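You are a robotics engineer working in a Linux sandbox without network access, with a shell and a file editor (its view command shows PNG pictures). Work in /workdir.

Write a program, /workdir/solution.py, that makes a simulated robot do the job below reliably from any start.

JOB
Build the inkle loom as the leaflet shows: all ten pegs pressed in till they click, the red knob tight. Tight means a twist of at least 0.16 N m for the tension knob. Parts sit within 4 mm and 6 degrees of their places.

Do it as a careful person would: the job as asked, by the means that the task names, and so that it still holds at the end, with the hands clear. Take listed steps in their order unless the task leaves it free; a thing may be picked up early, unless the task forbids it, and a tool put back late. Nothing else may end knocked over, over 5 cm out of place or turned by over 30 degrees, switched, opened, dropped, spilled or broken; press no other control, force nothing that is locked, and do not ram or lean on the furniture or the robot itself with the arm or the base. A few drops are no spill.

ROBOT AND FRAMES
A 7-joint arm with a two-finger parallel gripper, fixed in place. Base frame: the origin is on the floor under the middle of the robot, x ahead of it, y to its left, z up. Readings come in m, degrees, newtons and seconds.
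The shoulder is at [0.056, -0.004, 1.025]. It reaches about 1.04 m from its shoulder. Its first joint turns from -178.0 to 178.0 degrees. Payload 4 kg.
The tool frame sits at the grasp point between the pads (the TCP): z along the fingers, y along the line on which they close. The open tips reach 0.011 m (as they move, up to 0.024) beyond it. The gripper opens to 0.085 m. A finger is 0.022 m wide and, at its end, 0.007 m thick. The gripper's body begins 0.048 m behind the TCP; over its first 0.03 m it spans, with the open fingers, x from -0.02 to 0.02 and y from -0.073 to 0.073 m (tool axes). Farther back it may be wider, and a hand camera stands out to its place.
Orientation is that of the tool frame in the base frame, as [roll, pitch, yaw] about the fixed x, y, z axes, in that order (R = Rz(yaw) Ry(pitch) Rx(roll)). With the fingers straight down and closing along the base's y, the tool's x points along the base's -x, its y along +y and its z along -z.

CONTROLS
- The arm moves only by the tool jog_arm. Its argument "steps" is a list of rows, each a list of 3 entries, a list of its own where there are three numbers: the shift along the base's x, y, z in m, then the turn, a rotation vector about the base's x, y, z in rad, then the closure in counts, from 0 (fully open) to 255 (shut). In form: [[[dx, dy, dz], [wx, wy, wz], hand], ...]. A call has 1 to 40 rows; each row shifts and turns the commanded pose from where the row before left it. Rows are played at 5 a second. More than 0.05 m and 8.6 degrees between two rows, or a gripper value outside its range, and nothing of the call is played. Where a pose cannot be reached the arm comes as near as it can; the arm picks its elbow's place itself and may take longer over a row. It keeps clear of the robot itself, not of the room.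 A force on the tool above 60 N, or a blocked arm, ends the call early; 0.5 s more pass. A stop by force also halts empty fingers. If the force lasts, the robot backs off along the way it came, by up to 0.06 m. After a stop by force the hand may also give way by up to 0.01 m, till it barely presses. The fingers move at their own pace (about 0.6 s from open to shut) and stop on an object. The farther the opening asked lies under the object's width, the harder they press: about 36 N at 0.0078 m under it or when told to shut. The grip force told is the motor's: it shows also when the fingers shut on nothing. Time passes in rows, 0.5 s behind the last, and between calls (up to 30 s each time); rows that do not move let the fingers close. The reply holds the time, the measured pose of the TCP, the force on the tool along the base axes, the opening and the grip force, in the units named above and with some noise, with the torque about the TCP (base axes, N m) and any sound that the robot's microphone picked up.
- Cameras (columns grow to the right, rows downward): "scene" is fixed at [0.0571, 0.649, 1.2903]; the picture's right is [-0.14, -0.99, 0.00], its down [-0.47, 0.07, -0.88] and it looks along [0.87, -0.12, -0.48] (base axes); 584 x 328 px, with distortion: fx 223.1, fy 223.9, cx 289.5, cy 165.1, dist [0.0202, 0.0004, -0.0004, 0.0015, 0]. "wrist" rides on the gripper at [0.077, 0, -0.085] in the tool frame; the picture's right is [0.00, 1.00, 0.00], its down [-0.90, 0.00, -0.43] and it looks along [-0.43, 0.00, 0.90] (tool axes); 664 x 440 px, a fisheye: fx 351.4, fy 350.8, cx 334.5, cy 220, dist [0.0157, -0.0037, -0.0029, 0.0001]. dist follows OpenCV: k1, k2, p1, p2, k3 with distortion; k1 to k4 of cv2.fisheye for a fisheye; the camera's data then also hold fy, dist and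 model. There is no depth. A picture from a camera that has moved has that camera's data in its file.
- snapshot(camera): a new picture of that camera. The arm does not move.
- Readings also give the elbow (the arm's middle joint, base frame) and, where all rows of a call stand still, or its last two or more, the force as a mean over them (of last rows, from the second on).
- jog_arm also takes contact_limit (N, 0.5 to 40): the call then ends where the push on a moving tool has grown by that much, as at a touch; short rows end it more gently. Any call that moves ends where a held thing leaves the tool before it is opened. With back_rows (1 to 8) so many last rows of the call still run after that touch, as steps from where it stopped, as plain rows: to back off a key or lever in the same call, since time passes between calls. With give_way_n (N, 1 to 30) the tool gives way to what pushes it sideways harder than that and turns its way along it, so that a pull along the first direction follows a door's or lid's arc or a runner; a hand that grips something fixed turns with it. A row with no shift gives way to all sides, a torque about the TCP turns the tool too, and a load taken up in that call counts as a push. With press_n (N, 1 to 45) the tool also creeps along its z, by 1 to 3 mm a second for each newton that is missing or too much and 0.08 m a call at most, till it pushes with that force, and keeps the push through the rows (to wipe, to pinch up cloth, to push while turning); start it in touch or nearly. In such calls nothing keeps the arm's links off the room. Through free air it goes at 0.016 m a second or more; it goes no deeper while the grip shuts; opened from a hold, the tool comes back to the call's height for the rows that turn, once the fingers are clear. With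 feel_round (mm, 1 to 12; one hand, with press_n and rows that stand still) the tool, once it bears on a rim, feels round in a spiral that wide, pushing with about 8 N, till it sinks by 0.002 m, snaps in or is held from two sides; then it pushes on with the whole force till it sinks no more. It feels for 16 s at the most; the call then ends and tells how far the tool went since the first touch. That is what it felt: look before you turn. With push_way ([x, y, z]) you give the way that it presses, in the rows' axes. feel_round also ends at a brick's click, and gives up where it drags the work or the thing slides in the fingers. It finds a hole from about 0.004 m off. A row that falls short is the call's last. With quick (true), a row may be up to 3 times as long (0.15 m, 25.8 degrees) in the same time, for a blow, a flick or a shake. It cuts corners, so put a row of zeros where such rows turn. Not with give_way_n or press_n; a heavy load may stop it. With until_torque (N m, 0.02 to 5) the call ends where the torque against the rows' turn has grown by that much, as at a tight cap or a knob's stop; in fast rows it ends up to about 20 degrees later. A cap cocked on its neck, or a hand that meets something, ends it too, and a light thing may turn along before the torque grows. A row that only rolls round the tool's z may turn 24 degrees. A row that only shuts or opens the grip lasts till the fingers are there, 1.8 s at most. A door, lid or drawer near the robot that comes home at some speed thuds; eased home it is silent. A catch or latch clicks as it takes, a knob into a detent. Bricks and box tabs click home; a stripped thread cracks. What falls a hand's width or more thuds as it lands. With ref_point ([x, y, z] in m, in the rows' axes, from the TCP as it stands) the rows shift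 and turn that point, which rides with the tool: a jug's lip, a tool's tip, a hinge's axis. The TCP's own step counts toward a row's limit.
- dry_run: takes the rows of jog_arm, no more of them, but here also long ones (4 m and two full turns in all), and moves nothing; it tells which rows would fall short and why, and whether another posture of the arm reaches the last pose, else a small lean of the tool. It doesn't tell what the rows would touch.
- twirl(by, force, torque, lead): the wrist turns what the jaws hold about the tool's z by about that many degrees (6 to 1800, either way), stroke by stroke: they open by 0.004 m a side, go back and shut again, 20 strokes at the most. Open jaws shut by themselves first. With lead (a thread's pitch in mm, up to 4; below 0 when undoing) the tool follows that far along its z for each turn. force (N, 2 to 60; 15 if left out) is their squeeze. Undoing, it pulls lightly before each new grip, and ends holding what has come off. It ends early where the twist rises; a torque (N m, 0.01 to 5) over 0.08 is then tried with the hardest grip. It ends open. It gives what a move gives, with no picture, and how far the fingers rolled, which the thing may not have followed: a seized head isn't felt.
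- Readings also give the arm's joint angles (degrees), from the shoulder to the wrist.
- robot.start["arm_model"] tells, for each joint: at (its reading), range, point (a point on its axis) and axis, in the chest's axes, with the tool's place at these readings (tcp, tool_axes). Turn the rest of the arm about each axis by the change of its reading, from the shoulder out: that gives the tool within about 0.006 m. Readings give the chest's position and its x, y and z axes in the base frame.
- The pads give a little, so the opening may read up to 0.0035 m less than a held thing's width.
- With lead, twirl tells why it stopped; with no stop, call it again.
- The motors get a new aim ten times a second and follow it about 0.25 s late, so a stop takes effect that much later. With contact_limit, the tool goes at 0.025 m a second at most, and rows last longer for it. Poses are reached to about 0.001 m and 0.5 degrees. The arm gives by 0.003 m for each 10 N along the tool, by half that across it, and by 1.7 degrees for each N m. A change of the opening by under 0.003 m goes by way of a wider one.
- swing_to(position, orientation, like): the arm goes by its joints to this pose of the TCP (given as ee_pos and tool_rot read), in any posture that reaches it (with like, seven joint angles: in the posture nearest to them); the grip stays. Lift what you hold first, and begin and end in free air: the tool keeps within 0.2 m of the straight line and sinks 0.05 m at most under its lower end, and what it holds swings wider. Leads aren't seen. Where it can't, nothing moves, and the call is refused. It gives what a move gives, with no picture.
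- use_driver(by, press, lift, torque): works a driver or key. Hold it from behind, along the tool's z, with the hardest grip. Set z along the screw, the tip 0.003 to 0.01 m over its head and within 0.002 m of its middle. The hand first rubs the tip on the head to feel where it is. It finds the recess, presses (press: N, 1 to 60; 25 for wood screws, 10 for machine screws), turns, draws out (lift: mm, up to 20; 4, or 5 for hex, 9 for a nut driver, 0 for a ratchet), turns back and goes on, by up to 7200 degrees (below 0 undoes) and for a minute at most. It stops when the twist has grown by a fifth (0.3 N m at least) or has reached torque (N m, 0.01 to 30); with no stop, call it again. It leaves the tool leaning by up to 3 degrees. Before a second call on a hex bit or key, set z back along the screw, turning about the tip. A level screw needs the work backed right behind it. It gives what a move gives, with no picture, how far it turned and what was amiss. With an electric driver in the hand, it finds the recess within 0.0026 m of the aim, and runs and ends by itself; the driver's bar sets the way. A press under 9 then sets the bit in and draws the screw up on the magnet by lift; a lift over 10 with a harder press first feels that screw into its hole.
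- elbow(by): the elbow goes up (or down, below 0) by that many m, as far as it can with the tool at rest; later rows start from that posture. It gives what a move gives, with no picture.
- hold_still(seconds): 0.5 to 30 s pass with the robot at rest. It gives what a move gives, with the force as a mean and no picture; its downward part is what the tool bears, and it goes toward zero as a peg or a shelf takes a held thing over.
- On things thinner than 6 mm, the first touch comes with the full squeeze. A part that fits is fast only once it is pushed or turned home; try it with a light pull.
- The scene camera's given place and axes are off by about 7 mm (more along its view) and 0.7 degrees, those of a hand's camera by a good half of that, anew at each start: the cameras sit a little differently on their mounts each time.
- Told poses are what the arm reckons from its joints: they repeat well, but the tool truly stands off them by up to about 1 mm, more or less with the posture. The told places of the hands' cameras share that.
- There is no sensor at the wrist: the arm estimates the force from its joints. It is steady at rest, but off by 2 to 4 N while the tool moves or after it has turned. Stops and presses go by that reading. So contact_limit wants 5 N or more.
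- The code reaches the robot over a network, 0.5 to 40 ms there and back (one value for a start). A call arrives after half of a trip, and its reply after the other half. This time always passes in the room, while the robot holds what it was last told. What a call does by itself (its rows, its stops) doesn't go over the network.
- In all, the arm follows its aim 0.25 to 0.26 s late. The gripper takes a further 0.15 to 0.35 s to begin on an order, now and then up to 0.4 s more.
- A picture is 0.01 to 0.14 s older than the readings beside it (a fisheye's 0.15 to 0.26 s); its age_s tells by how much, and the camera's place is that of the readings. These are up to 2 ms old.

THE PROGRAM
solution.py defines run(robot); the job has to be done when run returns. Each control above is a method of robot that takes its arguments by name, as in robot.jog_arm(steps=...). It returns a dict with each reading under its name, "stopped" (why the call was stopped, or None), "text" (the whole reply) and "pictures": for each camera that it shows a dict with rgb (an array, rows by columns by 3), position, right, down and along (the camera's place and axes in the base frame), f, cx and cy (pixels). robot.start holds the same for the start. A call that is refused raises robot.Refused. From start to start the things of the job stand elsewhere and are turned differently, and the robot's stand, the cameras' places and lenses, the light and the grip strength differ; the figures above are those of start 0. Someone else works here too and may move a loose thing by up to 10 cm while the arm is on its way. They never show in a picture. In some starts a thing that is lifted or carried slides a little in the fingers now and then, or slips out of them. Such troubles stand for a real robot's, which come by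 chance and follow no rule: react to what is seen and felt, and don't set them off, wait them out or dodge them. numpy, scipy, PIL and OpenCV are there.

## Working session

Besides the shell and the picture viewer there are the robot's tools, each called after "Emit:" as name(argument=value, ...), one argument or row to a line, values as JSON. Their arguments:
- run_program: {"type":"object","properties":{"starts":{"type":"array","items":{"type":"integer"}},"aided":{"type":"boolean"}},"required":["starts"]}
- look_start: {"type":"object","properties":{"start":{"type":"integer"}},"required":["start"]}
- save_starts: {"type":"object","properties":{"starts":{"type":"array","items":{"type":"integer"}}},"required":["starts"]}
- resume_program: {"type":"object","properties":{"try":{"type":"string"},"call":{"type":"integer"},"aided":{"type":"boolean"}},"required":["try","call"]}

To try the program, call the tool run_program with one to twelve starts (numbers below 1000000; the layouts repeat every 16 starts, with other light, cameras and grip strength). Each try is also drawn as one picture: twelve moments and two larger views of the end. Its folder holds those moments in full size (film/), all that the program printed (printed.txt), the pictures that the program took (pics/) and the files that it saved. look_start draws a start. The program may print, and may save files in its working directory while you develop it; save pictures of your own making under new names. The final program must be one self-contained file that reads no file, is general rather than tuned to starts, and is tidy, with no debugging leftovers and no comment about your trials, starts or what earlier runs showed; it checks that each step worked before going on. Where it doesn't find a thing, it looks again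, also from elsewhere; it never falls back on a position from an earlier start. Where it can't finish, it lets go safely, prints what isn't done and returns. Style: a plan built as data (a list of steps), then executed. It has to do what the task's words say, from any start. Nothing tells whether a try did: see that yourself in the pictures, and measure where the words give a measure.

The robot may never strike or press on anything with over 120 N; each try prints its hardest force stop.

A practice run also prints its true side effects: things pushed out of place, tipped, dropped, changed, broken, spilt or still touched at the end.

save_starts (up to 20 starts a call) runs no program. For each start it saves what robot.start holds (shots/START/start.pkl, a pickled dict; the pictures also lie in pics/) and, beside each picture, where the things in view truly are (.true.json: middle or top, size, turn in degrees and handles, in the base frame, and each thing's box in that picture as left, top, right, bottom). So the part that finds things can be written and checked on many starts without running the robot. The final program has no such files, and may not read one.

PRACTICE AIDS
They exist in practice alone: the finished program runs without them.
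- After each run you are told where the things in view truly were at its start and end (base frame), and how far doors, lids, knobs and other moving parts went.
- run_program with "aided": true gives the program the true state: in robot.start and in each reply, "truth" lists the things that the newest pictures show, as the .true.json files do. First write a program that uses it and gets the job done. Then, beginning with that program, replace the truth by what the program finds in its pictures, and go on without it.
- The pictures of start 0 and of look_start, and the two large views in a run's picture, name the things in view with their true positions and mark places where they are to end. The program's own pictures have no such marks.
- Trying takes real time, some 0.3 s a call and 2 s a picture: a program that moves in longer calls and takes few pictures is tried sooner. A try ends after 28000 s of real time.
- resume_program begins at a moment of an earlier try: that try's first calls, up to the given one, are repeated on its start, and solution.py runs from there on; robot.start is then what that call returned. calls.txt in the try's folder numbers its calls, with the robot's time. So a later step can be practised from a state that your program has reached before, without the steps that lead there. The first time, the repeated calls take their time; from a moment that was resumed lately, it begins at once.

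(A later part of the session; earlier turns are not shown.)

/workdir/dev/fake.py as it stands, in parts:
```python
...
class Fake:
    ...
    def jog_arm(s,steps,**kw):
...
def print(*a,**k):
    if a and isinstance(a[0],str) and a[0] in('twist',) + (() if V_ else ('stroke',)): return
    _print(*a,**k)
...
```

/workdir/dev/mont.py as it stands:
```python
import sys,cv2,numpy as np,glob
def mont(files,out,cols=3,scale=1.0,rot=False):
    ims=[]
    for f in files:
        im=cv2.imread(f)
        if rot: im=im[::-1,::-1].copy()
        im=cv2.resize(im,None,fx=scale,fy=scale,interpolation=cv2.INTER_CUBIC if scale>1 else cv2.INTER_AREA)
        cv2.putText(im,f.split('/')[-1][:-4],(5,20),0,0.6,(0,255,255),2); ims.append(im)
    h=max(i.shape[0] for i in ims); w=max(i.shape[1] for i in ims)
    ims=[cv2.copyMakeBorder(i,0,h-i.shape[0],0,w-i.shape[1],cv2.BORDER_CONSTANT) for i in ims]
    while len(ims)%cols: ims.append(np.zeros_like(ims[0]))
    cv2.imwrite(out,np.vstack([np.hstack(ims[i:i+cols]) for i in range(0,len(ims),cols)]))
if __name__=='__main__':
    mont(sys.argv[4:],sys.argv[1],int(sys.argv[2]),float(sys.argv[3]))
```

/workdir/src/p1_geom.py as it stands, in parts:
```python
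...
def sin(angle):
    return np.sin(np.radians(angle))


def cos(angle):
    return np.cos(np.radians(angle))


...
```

```bash
cd /workdir/runs/051_start307/pics && python3 ../../../dev/mont.py /workdir/tmp/m.png 3 0.9 099_wrist.png 103_wrist.png 106_wrist.png 115_wrist.png 125_wrist.png 128_wrist.png; cd /workdir; sed -n 1,185p src/p2_parts.py | grep -n -i -A12 "knob" | head -120
```

```text
13:KNOB_LOBES = 12
14-
15-
16-def peg_holes(name):
17-    """How far each hole of a post is from its foot."""
18-    return np.arange(0.056, POST_LENGTH[name], 0.040)
19-
20-
21-def rectangle(x0, x1, y0, y1):
22-    return np.array([(x0, y0), (x1, y0), (x1, y1), (x0, y1)])
23-
24-
25-def arc(x, y, radius, start=0, end=360, pieces=24):
--
134:    shapes["knob"] = Shape(0.002, round_about=2, rough=0.0007).prism(arc(0, 0, 0.0155, pieces=40), -0.0035, 0.008)
135:    shapes["knob"].rod(-0.0035 * Z, 0.008 * Z, 0.0157, solid=False).box((-0.009, -0.009, -0.008), (0.009, 0.009, 0))
136-    for way in (1, -1):
137-        shapes["washer"].ring(arc(0, 0, 0.0045), 0.001 * way, Z * way, walled=False)
138:        shapes["knob"].hole(arc(0, 0, 0.004), 0.008 * way, Z * way, dark=0)
139:        shapes["knob"].ring(arc(0, 0, 0.0065), 0.008 * way, Z * way, walled=False)
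140-    for name, length in POST_LENGTH.items():
141-        outline = np.vstack([[(-0.02, 0), (0.02, 0)], arc(0.01, length - 0.01, 0.01, 0, 90, 4),
142-                             arc(-0.01, length - 0.01, 0.01, 90, 180, 4)])
143-        shapes[name] = Shape(0.002).prism(outline, -POST_FACE, POST_FACE)
144-        for y in peg_holes(name):
145-            shapes[name].hole(arc(0, y, 0.0055), POST_FACE)
146-    shapes["hole"] = Shape(0.001, round_about=2).hole(arc(0, 0, 0.0055), 0)
147-    peg = shapes["peg"] = Shape(0.0015, round_about=1)
148-    peg.rod(-0.069 * Y, 0 * Y, 0.0073).chamfer(-0.070 * Y, -Y, 0.0073, 0.0013)
149-    peg.rod(0.003 * Y, 0.010 * Y, 0.0048).chamfer(TENON * Y, Y, 0.0048, 0.001)
150-    return shapes
151-
```

View /workdir/tmp/m.png

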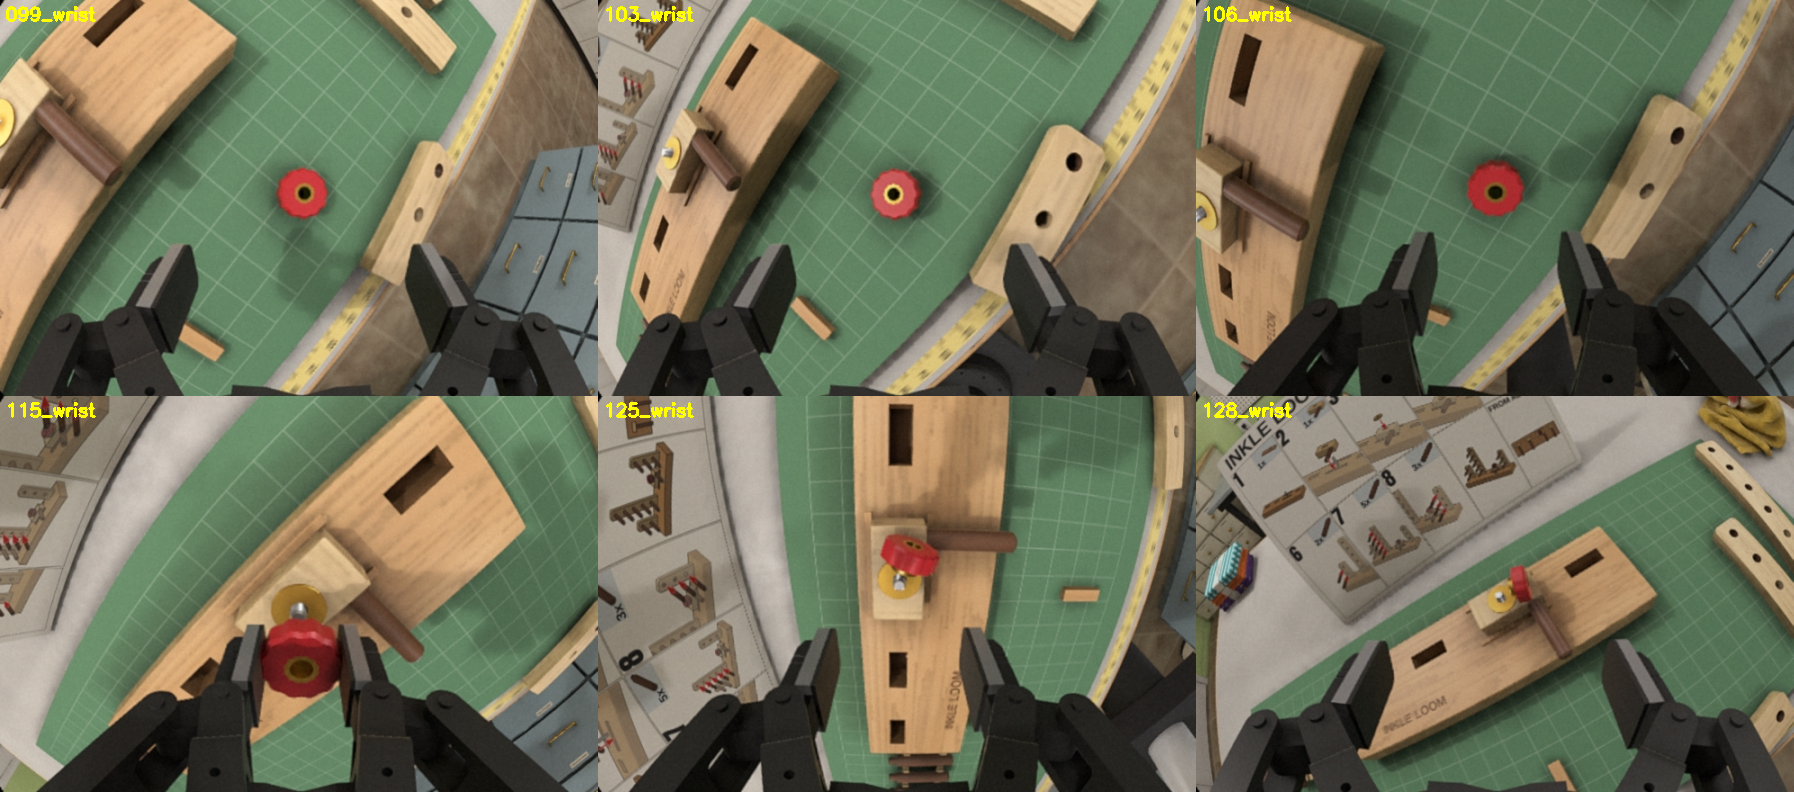

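```bash
cd /workdir && cat dev/build.py && cat dev/harness.py 2>/dev/null | head -150; python3 dev/build.py dev 'steps=P[:4]' 
```

```text
"""build.py final | build.py dev [resume=state.pkl] [steps='lambda P,i: P[i:]'] [extra=file]"""
import sys,glob
src=''.join(open(f).read() for f in sorted(glob.glob('/workdir/src/p*.py')))
o=dict(a.split('=',1) for a in sys.argv[2:])
if sys.argv[1]=='dev':
    src+=open('/workdir/dev/harness.py').read()
    src+='RESUME = %r\nSTEPS = lambda P, i: %s\n'%(o.get('resume') and '/workdir/runs/'+o['resume'],o.get('steps','P[i:]'))
    if 'extra' in o: src+=open(o['extra']).read()
compile(src,'solution.py','exec'); open('/workdir/solution.py','w').write(src); print(len(src.split('\n')),'lines')


# ======================= development harness (not part of the final program)
import sys, pickle, time, traceback, inspect
sys.stdout = open('log.txt', 'w', buffering=1)
np.set_printoptions(precision=1, suppress=True, linewidth=220)
_U = np.array([1, -1, 0]) / 2 ** .5; _V = np.array([1, 1, 0]) / 2 ** .5
uvz = lambda x: np.array([x @ _U, x @ _V, x[2]])
D = dict(calls=0, pics=0, truth=[], trace=[], t=0, seen={})
_TN = {'block': 'tension block', 'washer': 'brass washer', 'knob': 'tension knob', 'peg': 'warp peg', 'base': 'loom base'}
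_MID = {'block': (0, -0.030, 0), 'peg': (0, -0.0295, 0), 'base': (0, 0, 0), 'mat': (0, 0, 0), 'hole': (0, 0, 0)}
class Logged:
    def __init__(s, robot): s.r = robot; s.start = robot.start; s.Refused = robot.Refused
    def __getattr__(s, name):
        def call(**kw):
            t0 = D['t']
            try: r = getattr(s.r, name)(**kw)
            except s.Refused as e:
                D['calls'] += 1; print('    REFUSED', name, e); raise
            D['calls'] += 1; D['t'] = r.get('time', t0); D['now'] = r.get('truth', []); D['text'] = r.get('text', '').replace(chr(10), ' | ')[:700]; D['gf'] = r.get('gripper_force')
            if name == 'snapshot':
                D['pics'] += 1; D['truth'] = r.get('truth', [])
            else:
                opts = {k: v for k, v in kw.items() if k not in ('steps', 'position', 'orientation')}
                who = [f.function for f in inspect.stack(0)[1:7] if f.function not in ('play', 'run', 'go', 'call', '<lambda>')][:2]
                if who[0] != 'picture' or r['stopped']:
                    print('    c%d t%.1f %s %s n%d' % (D['calls'], D['t'], name if name != 'jog_arm' else '', '<'.join(who), len(kw.get('steps', []))), opts or '', uvz(np.array(r['ee_pos'])) * 1000, 'F', uvz(np.array(r.get('mean force', r['force']))), 'w%.1f' % (r['grip_width'] * 1000), 'q', np.round(r['joint angles']).astype(int), r.get('heard', ''), (r['stopped'] or '')[:90], 'SHORT ' + r['text'].split('out of reach')[1][:200] if 'out of reach' in r['text'] else '')
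            return r
        return call
_picture = Arm.picture
def picture(self):
    before = self.aim; p = _picture(self); print('    pic', D['pics'], 'off', uvz(self.pose[:3, 3] - before[:3, 3]) * 1000, '%.2f' % norm(turn_between(before, self.pose))); p.id = D['pics']; p.truth = D['truth']
    D['trace'].append(('pic', p.id, p.tool, p.width, p.truth)); return p
Arm.picture = picture
def _err(kind, T, truth):
    c = carry(T, _MID[kind] if kind in _MID else middle_of(kind))
    ts = [t for t in truth if t['name'] == _TN.get(kind, kind)]
    if not ts: return ''
    t = min(ts, key=lambda t: norm(c - t['centre']))
    return 'err %s yaw %.1f/%.0f tilt %.1f/%.0f' % (uvz(c - t['centre']) * 1000, np.degrees(np.arctan2(T[1, 0], T[0, 0])), t['yaw'], tilt_of(T), t['tilt'])
_KIND = {id(v): k for k, v in SHAPES.items()}
_fit = fit
def fit(shape, start, pictures, slack, reaches=(8, 4, 2, 1), others=(), about=np.eye(4), calibrate=False):
    before = pictures[0].camera.correction.copy()
    f = _fit(shape, start, pictures, slack, reaches, others, about, calibrate)
    who = sys._getframe(1).f_code.co_name; kind = _KIND[id(shape)]
    D['trace'].append(('fit', who, kind, start, [p.id for p in pictures], slack, reaches, [(_KIND[id(s)], T) for s, T in others], about, calibrate, before, f.pose, f.support))
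    if who not in ('<genexpr>', '<listcomp>', 'best_fit'):
        m = inv(start) @ f.pose
        print('  fit#%d' % (len(D['trace']) - 1), who, kind, [p.id for p in pictures], 'sup %.2f n%d' % (f.support, f.count), 'moved', uvz(carry(f.pose, about[:3, 3]) - carry(start, about[:3, 3])) * 1000, turn_between(np.eye(4), m), _err(kind, f.pose, pictures[-1].truth) if kind != 'base' else 'at %s yaw %.2f' % (uvz(f.pose[:3, 3]) * 1000, np.degrees(np.arctan2(f.pose[1, 0], f.pose[0, 0]))))
    if calibrate: print('  correction', pictures[0].camera.correction[:3, 3] * 1000, turn_between(np.eye(4), pictures[0].camera.correction) * 10)
    return f
_recognise = Scout.recognise
def recognise(self, name, pictures, around, span, count=1, anyhow=False):
    t0 = time.process_time(); found = _recognise(self, name, pictures, around, span, count, anyhow); kind = kind_of(name); others = self.room.things(name)
    D['trace'].append(('recognise', kind, [p.id for p in pictures], around, span, [(_KIND[id(s)], T) for s, T in others], count, self.room.mat, pictures[0].camera.correction, found))
    print('  recognise#%d' % (len(D['trace']) - 1), kind, [p.id for p in pictures], len(found), 'of', count, 'cpu %.1f' % (time.process_time() - t0))
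    for T in found:
        sup = [e[-1] for e in D['trace'] if e[0] == 'fit' and e[-2] is T]
        print('      ', carry(inv(self.room.base) @ T, middle_of(kind)) * 1000, 'sup %.2f' % sup[0] if sup else '', _err(kind, T, [t for p in pictures for t in p.truth]))
    return found
Scout.recognise = recognise
_pick = Builder.pick
def pick(self, name, hold, path):
    print('  pick', name, 'tilt', round(180 - tilt_of(hold.tool)), 'w', hold.width, 'cost', round(hold.cost)); _pick(self, name, hold, path)
Builder.pick = pick
_trim = Arm.trim
def trim(self, *a):
    _trim(self, *a)
    if sys._getframe(1).f_code.co_name != 'twist_in' or not D['now']: return
    b = D['builder']; c = carry(b.in_hand()[1], (0, -0.0295, 0)); pegs = [t for t in D['now'] if t['name'] == 'warp peg']; posts = [t for t in D['now'] if t['name'].endswith('post')]
    if not pegs or not posts: return
    me = min(pegs, key=lambda t: norm(c - t['centre'])); post = min(posts, key=lambda t: abs((c - t['centre']) @ _U))
    L = carry(inv(b.room.base), [t['centre'] for t in pegs if t is not me] + [np.zeros(3)]) * 1000; m = carry(inv(b.room.base), me['centre']) * 1000
    P = L[(np.abs(L[:, 0] - m[0]) < 20) & (L[:, 2] > 10)]; P = P[np.argsort(-P[:, 2])]; p = carry(inv(b.room.base), post['centre']) * 1000; lean = 90 - post['tilt']
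    if len(P) > 1: slope, hole = np.polyfit(np.round((m[2] - P[:, 2]) / 40), P, 1); lean = np.degrees(-slope[1] / 40)
    else: hole = p + (0, -37 + (m[2] - p[2]) * sin(lean), m[2] - p[2])
    print('    rel left', hole - m, 'lean %.1f' % lean, 'tilt', me['tilt'], 'post', p, 'bel', carry(inv(b.room.base), c) * 1000 - m)
Arm.trim = trim
def _save(b):
    for k, (s, T) in b.room.fixtures.items(): pass
    return dict(base=b.room.base, mat=b.room.mat, loose=dict(b.room.loose), fitted=dict(b.room.fitted), fixtures={k: (s.boxes, T) for k, (s, T) in b.room.fixtures.items()}, correction=b.arm.camera.correction, green=b.arm.camera.green, surveys=b.scout.surveys, opening=b.arm.opening, held=b.held, aim=b.arm.aim, wound=b.wound, hold=b.hold and vars(b.hold))
def _load(b, s):
    b.room.base, b.room.mat, b.room.loose, b.room.fitted = s['base'], s['mat'], s['loose'], s['fitted']
    for k, (boxes, T) in s['fixtures'].items():
        sh = Shape(1); sh.boxes = boxes; b.room.fixtures[k] = sh, T
    b.arm.camera.correction, b.arm.camera.green, b.scout.surveys, b.arm.opening, b.held = s['correction'], s['green'], s['surveys'], s['opening'], s['held']
    b.wound = s.get('wound', 0)
    b.hold = s['hold'] and Hold(**s['hold'])
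    if b.held: b.pilot.load = b.planner.load(b.held, b.hold.tool)
_attempt = attempt
def attempt(builder, step, refusal):
    D['builder'] = builder; D['step'] = FULL_PLAN.index(step) if step in FULL_PLAN else -1
    pickle.dump(dict(_save(builder), step=FULL_PLAN.index(step) if step in FULL_PLAN else -1, start=D['start']), open('state_%d.pkl' % D['calls'], 'wb'))
    print('STEP', FULL_PLAN.index(step) if step in FULL_PLAN else -1, step.words, 'call', D['calls'], 't', D['t'], 'cpu %.0f' % time.process_time())
    return _attempt(builder, step, refusal)
_tinit = Trouble.__init__
def _trouble(self, *a):
    _tinit(self, *a); print('TROUBLE', 'c%d' % D['calls'], 'p%d' % D['pics'], *a)
Trouble.__init__ = _trouble
FULL_PLAN = list(PLAN)
def mark(b, step=-1):
    pickle.dump(dict(_save(b), step=step, start=D['start']), open('state_%d.pkl' % D['calls'], 'wb')); print('MARK call', D['calls'])
_run = run
def run(robot):
    global PLAN
    r = Logged(robot); D['start'] = robot.start
    if RESUME:
        st = pickle.load(open(RESUME, 'rb')); D['start'] = st['start']; D['calls'] = int(RESUME.split('_')[-1][:-4])
        r.start = st['start']; _init = Builder.__init__
        def init(self, rb):
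            _init(self, rb); _load(self, st); self.arm.aim = st.get('aim', self.arm.aim); self.arm.play(still=1); self.arm.aim = st.get('aim', self.arm.pose)
        Builder.__init__ = init
    PLAN = STEPS(FULL_PLAN, st['step'] if RESUME else 0)
    try: _run(r)
    except Exception: traceback.print_exc(file=sys.stdout)
    finally:
        print('END t', D['t'], 'calls', D['calls'], 'pics', D['pics'], 'cpu %.0f' % time.process_time())
        pickle.dump(D['trace'], open('trace.pkl', 'wb'))
        if 'builder' in D: mark(D['builder'], D['step'] + 1)
        L = open('log.txt').read().split('\n')
        sys.stdout = sys.__stdout__
        print('\n'.join(l[:90] for l in L if l.startswith(('TROUBLE', 'END', 'Not done', 'The loom', 'Traceback', 'FAILED')) and 'forced' not in l and 'does not sit' not in l or 'Error' in l))
1902 lines
```

Emit:
run_program(
  starts=[307],
  aided=true,
)

```text
start 307: the program ran to its end; ended at 148 s after 105 calls; force stops 0; side effects: none; picture: runs/052_start307/film.png
truly, at the start (base frame, m): short post middle [0.6, -0.149, 0.756], turned -124.0 degrees; tall post middle [0.893, -0.153, 0.758], turned -54.0 degrees; medium post middle [0.784, -0.152, 0.758], turned -45.0 degrees; tension block middle [0.416, 0.117, 0.762], turned -31.0 degrees; brass washer middle [0.534, 0.025, 0.76], turned -45.0 degrees; warp peg middle [0.258, 0.315, 0.763], turned -45.0 degrees; warp peg middle [0.288, 0.285, 0.763], turned -45.0 degrees; warp peg middle [0.318, 0.256, 0.763], turned -45.0 degrees; warp peg middle [0.348, 0.226, 0.763], turned -45.0 degrees; warp peg middle [0.377, 0.196, 0.763], turned -45.0 degrees; warp peg middle [0.35, 0.407, 0.763], turned -45.0 degrees; warp peg middle [0.38, 0.377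, 0.763], turned -45.0 degrees; warp peg middle [0.41, 0.348, 0.763], turned -45.0 degrees; warp peg middle [0.439, 0.318, 0.763], turned -45.0 degrees; warp peg middle [0.469, 0.288, 0.763], turned -45.0 degrees; tension knob middle [0.624, -0.058, 0.759], turned -125.0 degrees
truly, at the end (base frame, m): short post middle [0.6, -0.149, 0.756], turned -124.0 degrees; tall post middle [0.893, -0.153, 0.758], turned -54.0 degrees; medium post middle [0.784, -0.152, 0.758], turned -45.0 degrees; tension block middle [0.658, 0.1, 0.796], turned -45.0 degrees; brass washer middle [0.68, 0.119, 0.808], turned -33.0 degrees; warp peg middle [0.258, 0.315, 0.763], turned -45.0 degrees; warp peg middle [0.288, 0.285, 0.763], turned -45.0 degrees; warp peg middle [0.318, 0.256, 0.763], turned -45.0 degrees; warp peg middle [0.348, 0.226, 0.763], turned -45.0 degrees; warp peg middle [0.377, 0.196, 0.763], turned -45.0 degrees; warp peg middle [0.35, 0.407, 0.763], turned -45.0 degrees; warp peg middle [0.38, 0.377, 0.763], turned -45.0 degrees; warp peg middle [0.41, 0.348, 0.763], turned -45.0 degrees; warp peg middle [0.439, 0.318, 0.763], turned -45.0 degrees; warp peg middle [0.469, 0.288, 0.763], turned -45.0 degrees; tension knob middle [0.679, 0.12, 0.825], turned 164.0 degrees
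The loom is built.
END t 147.8 calls 105 pics 27 cpu 43
```

```bash
cd /workdir && sed -n '/STEP 3/,$p' runs/052_start307/log.txt | cut -c1-260; cat > solution.py <<'EOF'
import numpy as np
def run(robot):
    s = robot.start
    print({k: v for k, v in s.items() if k not in ('pictures', 'truth', 'arm_model')})
    r = robot.hold_still(seconds=0.5)
    r = robot.snapshot(camera='wrist')
    print([ (t['name'], t['centre'], t['yaw'], t['tilt']) for t in r['truth'] if t['name'] in ('tension knob','brass washer','tension block','loom base')])
EOF
```

```text
STEP 3 start the knob on the stud call 80 t 118.8 cpu 38
    c81 t121.1  try_route<travel n7  [438.5 400.4 855.1] F [-0.9  1.2 -1.7] w85.3 q [ 37  38  40 112  -9  15  -1]   
    pic 23 off [ 0.3 -0.1  0.3] 0.36
    c84 t123.7  try_route<travel n5  [475.3 355.3 854.8] F [-1.9 -0.2  0.5] w85.3 q [-34  35 -18 110 -38  18  46]   
    pic 24 off [-0.3 -0.2  0.6] 0.10
  recognise#712 knob [23, 24] 1 of 1 cpu 2.5
       [ 132.2 -144.9  -25.7]  err [-0.  -0.9 -0.1] yaw 0.0/-125 tilt 0.0/0
  pick knob tilt 0 w 0.031 cost 0
    c87 t130.0  try_route<travel n4  [482.7 398.7 846.1] F [-2.   0.1  1. ] w51.2 q [  4  46  19  77 -16  60   3]   
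    pic 25 off [ 0.3  0.2 -0.2] 0.22
  fit#716 confirm knob [23, 24, 25] sup 0.85 n325 moved [ 0.  -0.1 -0. ] [-0.2 -0.4  0. ] err [-0.1 -0.9 -0.1] yaw 0.0/-125 tilt 0.5/0
  fit#717 confirm knob [25] sup 0.82 n108 moved [-0.  -0.2  0. ] [-0. -0.  0.] err [-0.1 -1.1 -0.1] yaw 0.0/-125 tilt 0.0/0
    c90 t131.7  reach<pick n2  [481.9 399.2 797.1] F [-2.3 -0.3  0.1] w51.2 q [  4  50  18  80 -17  53   4]   
    c91 t133.4  feel<reach n6 {'contact_limit': 9} [481.8 399.2 775.8] F [0.4 0.2 0.4] w51.2 q [  4  52  18  80 -17  51   4]   
    c92 t135.0  grip<pick n1  [481.8 399.2 776. ] F [ 0.6 -0.2  0.4] w31.7 q [  4  52  18  80 -17  51   4]   
    c93 t135.9  pick<pick n2  [481.7 399.4 835.4] F [ 0.5 -0.5 -0.6] w31.7 q [  4  47  19  77 -15  58   2]   
    c94 t137.9  try_route<travel n7  [395.9 564.6 861.6] F [ 1.5 -1.1  0.2] w31.7 q [ 17  53  15  57 -12  71  -4]   
    pic 26 off [-0.2  0.5 -0.8] 0.21
  fit#719 refit knob [26] sup 0.91 n85 moved [-0.3 -0.7  0. ] [-0.3 -1.1  0. ] err [-0.9 -0.9 -1.3] yaw 15.0/-109 tilt 1.1/3
  fit#720 refit base [26] sup 0.99 n355 moved [ 0.2 -0.4 -0.3] [-0.1  0.  -0. ] at [350.3 544.  784.1] yaw -45.05
    c97 t139.6  lower<start_knob n1  [396.8 564.7 847. ] F [ 1.3 -0.5 -0.5] w31.7 q [ 17  55  14  56 -12  71  -4]   
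    c98 t140.7  feel<lower n3 {'contact_limit': 9} [395.6 564.8 841.1] F [-1.2 -1.8  3.8] w31.2 q [ 17  55  14  57 -12  70  -4]   
    c99 t142.5  wind<start_knob n6 {'quick': True, 'until_torque': 0.8} [395.8 564.8 840.9] F [-5.5  0.7  2.3] w31.2 q [ 30  61  52  60 -46  78 -73]   
    c100 t143.6  grip<start_knob n1  [397.3 563.4 838.7] F [-4.1  1.   0.8] w50.7 q [ 30  61  52  60 -46  77 -74]   
    c101 t145.3  wind<start_knob n6 {'quick': False} [397.  564.3 839. ] F [-0.8  0.2 -1.3] w50.7 q [ 28  60  44  58 -40  76 -33]   
    c102 t146.0  grip<release n1  [396.9 564.2 838.9] F [-0.8  0.2 -1.5] w50.7 q [ 28  60  44  59 -40  76 -33]   
    c103 t147.1  release<start_knob n2  [398.5 564.3 909.4] F [-0.8  0.6 -0.3] w50.7 q [ 26  56  45  52 -37  84 -36]   
    pic 27 off [-0.5  0.1  0.2] 0.17
  fit#722 refit base [27] sup 0.99 n482 moved [ 0.5  0.3 -0. ] [-0.  0. -0.] at [350.8 544.3 784.5] yaw -45.07
  fit#723 check_seat knob [27] sup 0.85 n110 moved [-0.9 -0.   0.7] [-0.  -0.5  0. ] err [ 0.7 -0.8 -0.3] yaw -45.1/164 tilt 0.5/0
The loom is built.
END t 147.8 calls 105 pics 27 cpu 43
MARK call 105
```

Emit:
resume_program(
  try="051_start307",
  call=99,
  aided=true,
)

```text
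start 307: the program ran to its end; ended at 140 s after 2 calls; force stops 0; side effects: loom knob is still touched; picture: runs/053_start307/film.png
truly, at the start (base frame, m): short post middle [0.6, -0.149, 0.756], turned -124.0 degrees; tall post middle [0.893, -0.153, 0.758], turned -54.0 degrees; medium post middle [0.784, -0.152, 0.758], turned -45.0 degrees; tension block middle [0.416, 0.117, 0.762], turned -31.0 degrees; brass washer middle [0.534, 0.025, 0.76], turned -45.0 degrees; warp peg middle [0.258, 0.315, 0.763], turned -45.0 degrees; warp peg middle [0.288, 0.285, 0.763], turned -45.0 degrees; warp peg middle [0.318, 0.256, 0.763], turned -45.0 degrees; warp peg middle [0.348, 0.226, 0.763], turned -45.0 degrees; warp peg middle [0.377, 0.196, 0.763], turned -45.0 degrees; warp peg middle [0.35, 0.407, 0.763], turned -45.0 degrees; warp peg middle [0.38, 0.377, 0.763], turned -45.0 degrees; warp peg middle [0.41, 0.348, 0.763], turned -45.0 degrees; warp peg middle [0.439, 0.318, 0.763], turned -45.0 degrees; warp peg middle [0.469, 0.288, 0.763], turned -45.0 degrees; tension knob middle [0.624, -0.058, 0.759], turned -125.0 degrees
truly, at the end (base frame, m): short post middle [0.6, -0.149, 0.756], turned -125.0 degrees; tall post middle [0.893, -0.153, 0.758], turned -54.0 degrees; medium post middle [0.784, -0.152, 0.758], turned -45.0 degrees; tension block middle [0.66, 0.098, 0.796], turned -45.0 degrees; brass washer middle [0.679, 0.12, 0.808], turned -32.0 degrees; warp peg middle [0.258, 0.315, 0.763], turned -45.0 degrees; warp peg middle [0.288, 0.285, 0.763], turned -45.0 degrees; warp peg middle [0.318, 0.256, 0.763], turned -45.0 degrees; warp peg middle [0.348, 0.226, 0.763], turned -45.0 degrees; warp peg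 middle [0.377, 0.196, 0.763], turned -45.0 degrees; warp peg middle [0.35, 0.407, 0.763], turned -45.0 degrees; warp peg middle [0.38, 0.377, 0.763], turned -45.0 degrees; warp peg middle [0.41, 0.348, 0.763], turned -45.0 degrees; warp peg middle [0.439, 0.318, 0.763], turned -45.0 degrees; warp peg middle [0.469, 0.288, 0.763], turned -45.0 degrees; tension knob middle [0.681, 0.119, 0.825], turned -106.0 degrees
{'stopped': None, 'text': "time: 138.9\nee_pos: [0.6813, 0.1188, 0.8388]\ntool_rot: [179.9, 1.1, 0.0]\nforce: [-0.7, 0.8, 1.9]\nft_torque: [-0.01, 0.21, 0.01]\ngrip_width: 0.0307\ngripper_force: 28.7\njoint angles: [15.2, 55.4, 11.0, 56.5, -9.7, 70.0, -5.4]\nelbow: [0.3971, 0.086, 1.262]\njoints allow a turn about the tool's z of: [190.0, -200.0]\nchest position: [-0.0001, -0.0, 1.0247]\nchest axes: [[1.0, 0.0, 0.0], [0.0, 1.0, 0.0], [0.0, 0.0, 1.0]]", 'time': 138.9, 'ee_pos': [0.6813, 0.1188, 0.8388], 'tool_rot': [179.9, 1.1, 0.0], 'force': [-0.7, 0.8, 1.9], 'ft_torque': [-0.01, 0.21, 0.01], 'grip_width': 0.0307, 'gripper_force': 28.7, 'joint angles': [15.2, 55.4, 11.0, 56.5, -9.7, 70.0, -5.4], 'elbow': [0.3971, 0.086, 1.262], "joints allow a turn about the tool's z of": [190.0, -200.0], 'chest position': [-0.0001, -0.0, 1.0247], 'chest axes': [[1.0, 0.0, 0.0], [0.0, 1.0, 0.0], [0.0, 0.0, 1.0]]}
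[('tension block', [0.66, 0.098, 0.796], -45.0, 0), ('brass washer', [0.679, 0.12, 0.808], -32.0, 0), ('tension knob', [0.681, 0.119, 0.825], -106.0, 1)]
```

```bash
cd /workdir && sed -n 1,14p src/p2_parts.py && grep -n "STUD" src/p2_parts.py && cat > solution.py <<'EOF'
import numpy as np
def run(robot):
    def show(tag, r):
        s = robot.snapshot(camera='wrist')
        k = [(t['centre'], t['yaw'], t['tilt']) for t in s['truth'] if t['name'] in ('tension knob','brass washer')]
        print(tag, r['ee_pos'], r.get('mean force', r['force']), r['ft_torque'], r['stopped'], r.get('heard', ''), k)
    Z = [[0,0,0],[0,0,0],255]
    show('rest', robot.jog_arm(steps=[Z]*3))
    r = robot.jog_arm(steps=[Z]*5, press_n=8); show('press', r)
    r = robot.jog_arm(steps=[Z]*5, press_n=10, feel_round=3); show('feel', r); print(r['text'][-400:])
    r = robot.jog_arm(steps=[[[0,0,0],[0,0,-0.128],255]]*12+[Z]*3); show('wind', r)
    for i in range(3):
        r = robot.jog_arm(steps=[[[0,0,0.002],[0,0,0],255]]+[Z]*4); show('pull', r)
EOF
```

```text
# ---------------------------------------------------------------- the kit, as drawn in the leaflet

MAT_SIZE = (0.860, 0.330, 0.011)
BASE_HEIGHT = 0.034
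STUD = np.array([0.046, 0.020, 0.032])
MORTISE_X = {"short post": -0.135, "tall post": -0.050, "medium post": 0.135}
MORTISE_Y = 0.020
MORTISE_DEPTH = 0.026
POST_LENGTH = {"short post": 0.114, "medium post": 0.154, "tall post": 0.234}
POST_FACE = 0.0075
TENON = 0.011
KNOB_LOBES = 12

6:STUD = np.array([0.046, 0.020, 0.032])
127:    base.box(STUD * (1, 1, 0) - (0.004, 0.004, 0), STUD + (0.004, 0.004, 0))
```

Emit:
resume_program(
  try="051_start307",
  call=99,
  aided=true,
)

```text
start 307: the program ran to its end; ended at 166 s after 14 calls; force stops 0; side effects: loom knob is still touched; picture: runs/054_start307/film.png
truly, at the start (base frame, m): short post middle [0.6, -0.149, 0.756], turned -124.0 degrees; tall post middle [0.893, -0.153, 0.758], turned -54.0 degrees; medium post middle [0.784, -0.152, 0.758], turned -45.0 degrees; tension block middle [0.416, 0.117, 0.762], turned -31.0 degrees; brass washer middle [0.534, 0.025, 0.76], turned -45.0 degrees; warp peg middle [0.258, 0.315, 0.763], turned -45.0 degrees; warp peg middle [0.288, 0.285, 0.763], turned -45.0 degrees; warp peg middle [0.318, 0.256, 0.763], turned -45.0 degrees; warp peg middle [0.348, 0.226, 0.763], turned -45.0 degrees; warp peg middle [0.377, 0.196, 0.763], turned -45.0 degrees; warp peg middle [0.35, 0.407, 0.763], turned -45.0 degrees; warp peg middle [0.38, 0.377, 0.763], turned -45.0 degrees; warp peg middle [0.41, 0.348, 0.763], turned -45.0 degrees; warp peg middle [0.439, 0.318, 0.763], turned -45.0 degrees; warp peg middle [0.469, 0.288, 0.763], turned -45.0 degrees; tension knob middle [0.624, -0.058, 0.759], turned -125.0 degrees
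truly, at the end (base frame, m): short post middle [0.6, -0.149, 0.755], turned -125.0 degrees; tall post middle [0.893, -0.153, 0.758], turned -54.0 degrees; medium post middle [0.784, -0.152, 0.758], turned -45.0 degrees; tension block middle [0.657, 0.096, 0.796], turned -46.0 degrees; brass washer middle [0.677, 0.117, 0.808], turned -32.0 degrees; warp peg middle [0.258, 0.315, 0.763], turned -45.0 degrees; warp peg middle [0.288, 0.285, 0.763], turned -45.0 degrees; warp peg middle [0.318, 0.256, 0.763], turned -45.0 degrees; warp peg middle [0.348, 0.226, 0.763], turned -45.0 degrees; warp peg middle [0.377, 0.196, 0.763], turned -45.0 degrees; warp peg middle [0.35, 0.407, 0.763], turned -45.0 degrees; warp peg middle [0.38, 0.377, 0.763], turned -45.0 degrees; warp peg middle [0.41, 0.348, 0.763], turned -45.0 degrees; warp peg middle [0.44, 0.318, 0.763], turned -45.0 degrees; warp peg middle [0.469, 0.288, 0.763], turned -45.0 degrees; tension knob middle [0.677, 0.117, 0.825], turned 165.0 degrees
rest [0.6814, 0.1189, 0.8388] [-0.6, 0.95, 2.36] [-0.01, 0.21, -0.03] None  [([0.679, 0.12, 0.808], -32.0, 0), ([0.681, 0.119, 0.825], -106.0, 1)]
press [0.6816, 0.1189, 0.8387] [-1.74, 0.49, 6.77] [0.01, 0.36, -0.08] None  [([0.679, 0.12, 0.808], -32.0, 0), ([0.682, 0.119, 0.825], -106.0, 1)]
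feel [0.6767, 0.1172, 0.8383] [0.5, 1.26, 7.22] [0.13, 0.51, -0.17] None  [([0.677, 0.117, 0.808], -32.0, 0), ([0.677, 0.117, 0.825], -107.0, 0)]
torque: [0.13, 0.51, -0.17]
grip_width: 0.0307
gripper_force: 28.9
joint angles: [15.3, 54.2, 10.9, 59.3, -9.5, 67.7, -7.1]
elbow: [0.3911, 0.0847, 1.2699]
joints allow a turn about the tool's z of: [190.0, -210.0]
the tool went since the first touch: [-0.0051, -0.0017, -0.0004]
chest position: [-0.0003, -0.0001, 1.0247]
chest axes: [[1.0, 0.0, 0.0002], [0.0, 1.0, 0.0001], [-0.0002, -0.0001, 1.0]]
wind [0.6767, 0.117, 0.838] [-2.61, 0.51, 7.43] [0.03, 0.18, 0.11] None  [([0.677, 0.117, 0.808], -32.0, 0), ([0.677, 0.117, 0.825], 165.0, 0)]
pull [0.6767, 0.117, 0.838] [-1.27, 1.18, 4.08] [-0.09, 0.07, -0.02] None  [([0.677, 0.117, 0.808], -32.0, 0), ([0.677, 0.117, 0.825], 165.0, 0)]
pull [0.6767, 0.117, 0.838] [-0.24, 1.5, 1.62] [-0.13, 0.17, 0.01] None  [([0.677, 0.117, 0.808], -32.0, 0), ([0.677, 0.117, 0.825], 165.0, 0)]
pull [0.6767, 0.117, 0.838] [0.67, 1.58, -2.44] [-0.12, 0.28, 0.07] None  [([0.677, 0.117, 0.808], -32.0, 0), ([0.677, 0.117, 0.825], 165.0, 0)]
```

```bash
cd /workdir && cat > solution.py <<'EOF'
import numpy as np
def run(robot):
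    def show(tag, r):
        s = robot.snapshot(camera='wrist')
        k = {t['name']: np.array(t['centre']) for t in s['truth']}
        kn = [t for t in s['truth'] if t['name'] == 'tension knob'][0]
        print(tag, r['ee_pos'], r.get('mean force', r['force']), r['stopped'], r.get('heard', ''), 'off', (1000*(k['tension knob'] - k['brass washer'])).round(1), kn['tilt'], 'washer', k['brass washer'])
        return k['tension knob'] - k['brass washer']
    Z = [[0,0,0],[0,0,0],255]
    mv = lambda *d: [[float(x) for x in d],[0,0,0],255]
    def circle(r):
        a = np.radians(np.arange(0, 361, 45))
        P = np.vstack([[0,0], np.c_[np.cos(a), np.sin(a)] * r, [0,0]]).round(4)
        return [mv(*d, 0) for d in np.diff(P, axis=0).round(4)]
    off = show('rest', robot.jog_arm(steps=[Z]*2))
    for ex in ((0,0), (0.001,0), (-0.004,0.0035), (0,-0.0055)):
        if ex != (0,0):
            robot.jog_arm(steps=[[[0,0,0],[0,0,0.128],255]]*2)
            show('up', robot.jog_arm(steps=[mv(0,0,0.004), mv(0,0,0.004), mv(*ex,0), Z]))
            robot.jog_arm(steps=[[[0,0,0],[0,0,-0.128],255]]*2)
            show('down', robot.jog_arm(steps=[mv(0,0,-0.003), mv(0,0,-0.003), mv(0,0,-0.002), Z]))
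        show('circle', robot.jog_arm(steps=circle(0.0015)))
EOF
```

```text
(no output)
```

Emit:
resume_program(
  try="051_start307",
  call=99,
  aided=true,
)

```text
start 307: the program ran to its end; ended at 163 s after 28 calls; force stops 0; side effects: loom knob is still touched; picture: runs/055_start307/film.png
truly, at the start (base frame, m): short post middle [0.6, -0.149, 0.756], turned -124.0 degrees; tall post middle [0.893, -0.153, 0.758], turned -54.0 degrees; medium post middle [0.784, -0.152, 0.758], turned -45.0 degrees; tension block middle [0.416, 0.117, 0.762], turned -31.0 degrees; brass washer middle [0.534, 0.025, 0.76], turned -45.0 degrees; warp peg middle [0.258, 0.315, 0.763], turned -45.0 degrees; warp peg middle [0.288, 0.285, 0.763], turned -45.0 degrees; warp peg middle [0.318, 0.256, 0.763], turned -45.0 degrees; warp peg middle [0.348, 0.226, 0.763], turned -45.0 degrees; warp peg middle [0.377, 0.196, 0.763], turned -45.0 degrees; warp peg middle [0.35, 0.407, 0.763], turned -45.0 degrees; warp peg middle [0.38, 0.377, 0.763], turned -45.0 degrees; warp peg middle [0.41, 0.348, 0.763], turned -45.0 degrees; warp peg middle [0.439, 0.318, 0.763], turned -45.0 degrees; warp peg middle [0.469, 0.288, 0.763], turned -45.0 degrees; tension knob middle [0.624, -0.058, 0.759], turned -125.0 degrees
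truly, at the end (base frame, m): short post middle [0.6, -0.149, 0.756], turned -125.0 degrees; tall post middle [0.893, -0.153, 0.758], turned -54.0 degrees; medium post middle [0.784, -0.152, 0.758], turned -45.0 degrees; tension block middle [0.658, 0.095, 0.796], turned -46.0 degrees; brass washer middle [0.678, 0.117, 0.808], turned -33.0 degrees; warp peg middle [0.258, 0.315, 0.763], turned -45.0 degrees; warp peg middle [0.288, 0.285, 0.763], turned -45.0 degrees; warp peg middle [0.318, 0.256, 0.763], turned -45.0 degrees; warp peg middle [0.348, 0.226, 0.763], turned -45.0 degrees; warp peg middle [0.377, 0.196, 0.763], turned -45.0 degrees; warp peg middle [0.35, 0.407, 0.763], turned -45.0 degrees; warp peg middle [0.38, 0.377, 0.763], turned -45.0 degrees; warp peg middle [0.41, 0.348, 0.763], turned -45.0 degrees; warp peg middle [0.439, 0.318, 0.763], turned -45.0 degrees; warp peg middle [0.469, 0.288, 0.763], turned -45.0 degrees; tension knob middle [0.677, 0.117, 0.825], turned -131.0 degrees
rest [0.6814, 0.1188, 0.8388] [-0.63, 0.97, 2.34] None  off [ 2. -1. 17.] 1 washer [0.679 0.12  0.808]
circle [0.6797, 0.1199, 0.8384] [-3.2, 1.5, 1.9] None  off [ 0.  0. 17.] 0 washer [0.679 0.12  0.808]
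up [0.6824, 0.1182, 0.8459] [1.2, 1.5, -1.3] None  off [ 1. -1. 25.] 1 washer [0.679 0.119 0.808]
down [0.6817, 0.1188, 0.8384] [-1.3, 1.1, -0.5] None  off [-1.  0. 17.] 0 washer [0.68  0.119 0.808]
circle [0.6818, 0.1188, 0.8384] [-1.4, 1.8, -0.8] None  off [-1.  0. 17.] 0 washer [0.68  0.119 0.808]
up [0.6788, 0.1219, 0.8464] [0.0, 2.4, 0.9] None  off [-2.  4. 25.] 1 washer [0.678 0.117 0.808]
down [0.6782, 0.1225, 0.8387] [-0.2, 3.4, 2.1] None  off [-3.  6. 17.] 1 washer [0.678 0.117 0.808]
circle [0.6791, 0.1211, 0.8386] [0.3, 2.2, 2.1] None  off [-2.  4. 17.] 1 washer [0.678 0.117 0.808]
up [0.6783, 0.117, 0.8464] [0.9, 1.7, 0.0] None  off [-3. -1. 25.] 1 washer [0.678 0.117 0.808]
down [0.6788, 0.117, 0.8387] [0.4, 2.8, 1.4] None  off [-2.  0. 17.] 0 washer [0.678 0.117 0.808]
circle [0.68, 0.1167, 0.8383] [7.1, 3.5, -0.1] None  off [-1.  0. 17.] 0 washer [0.678 0.117 0.808]
```

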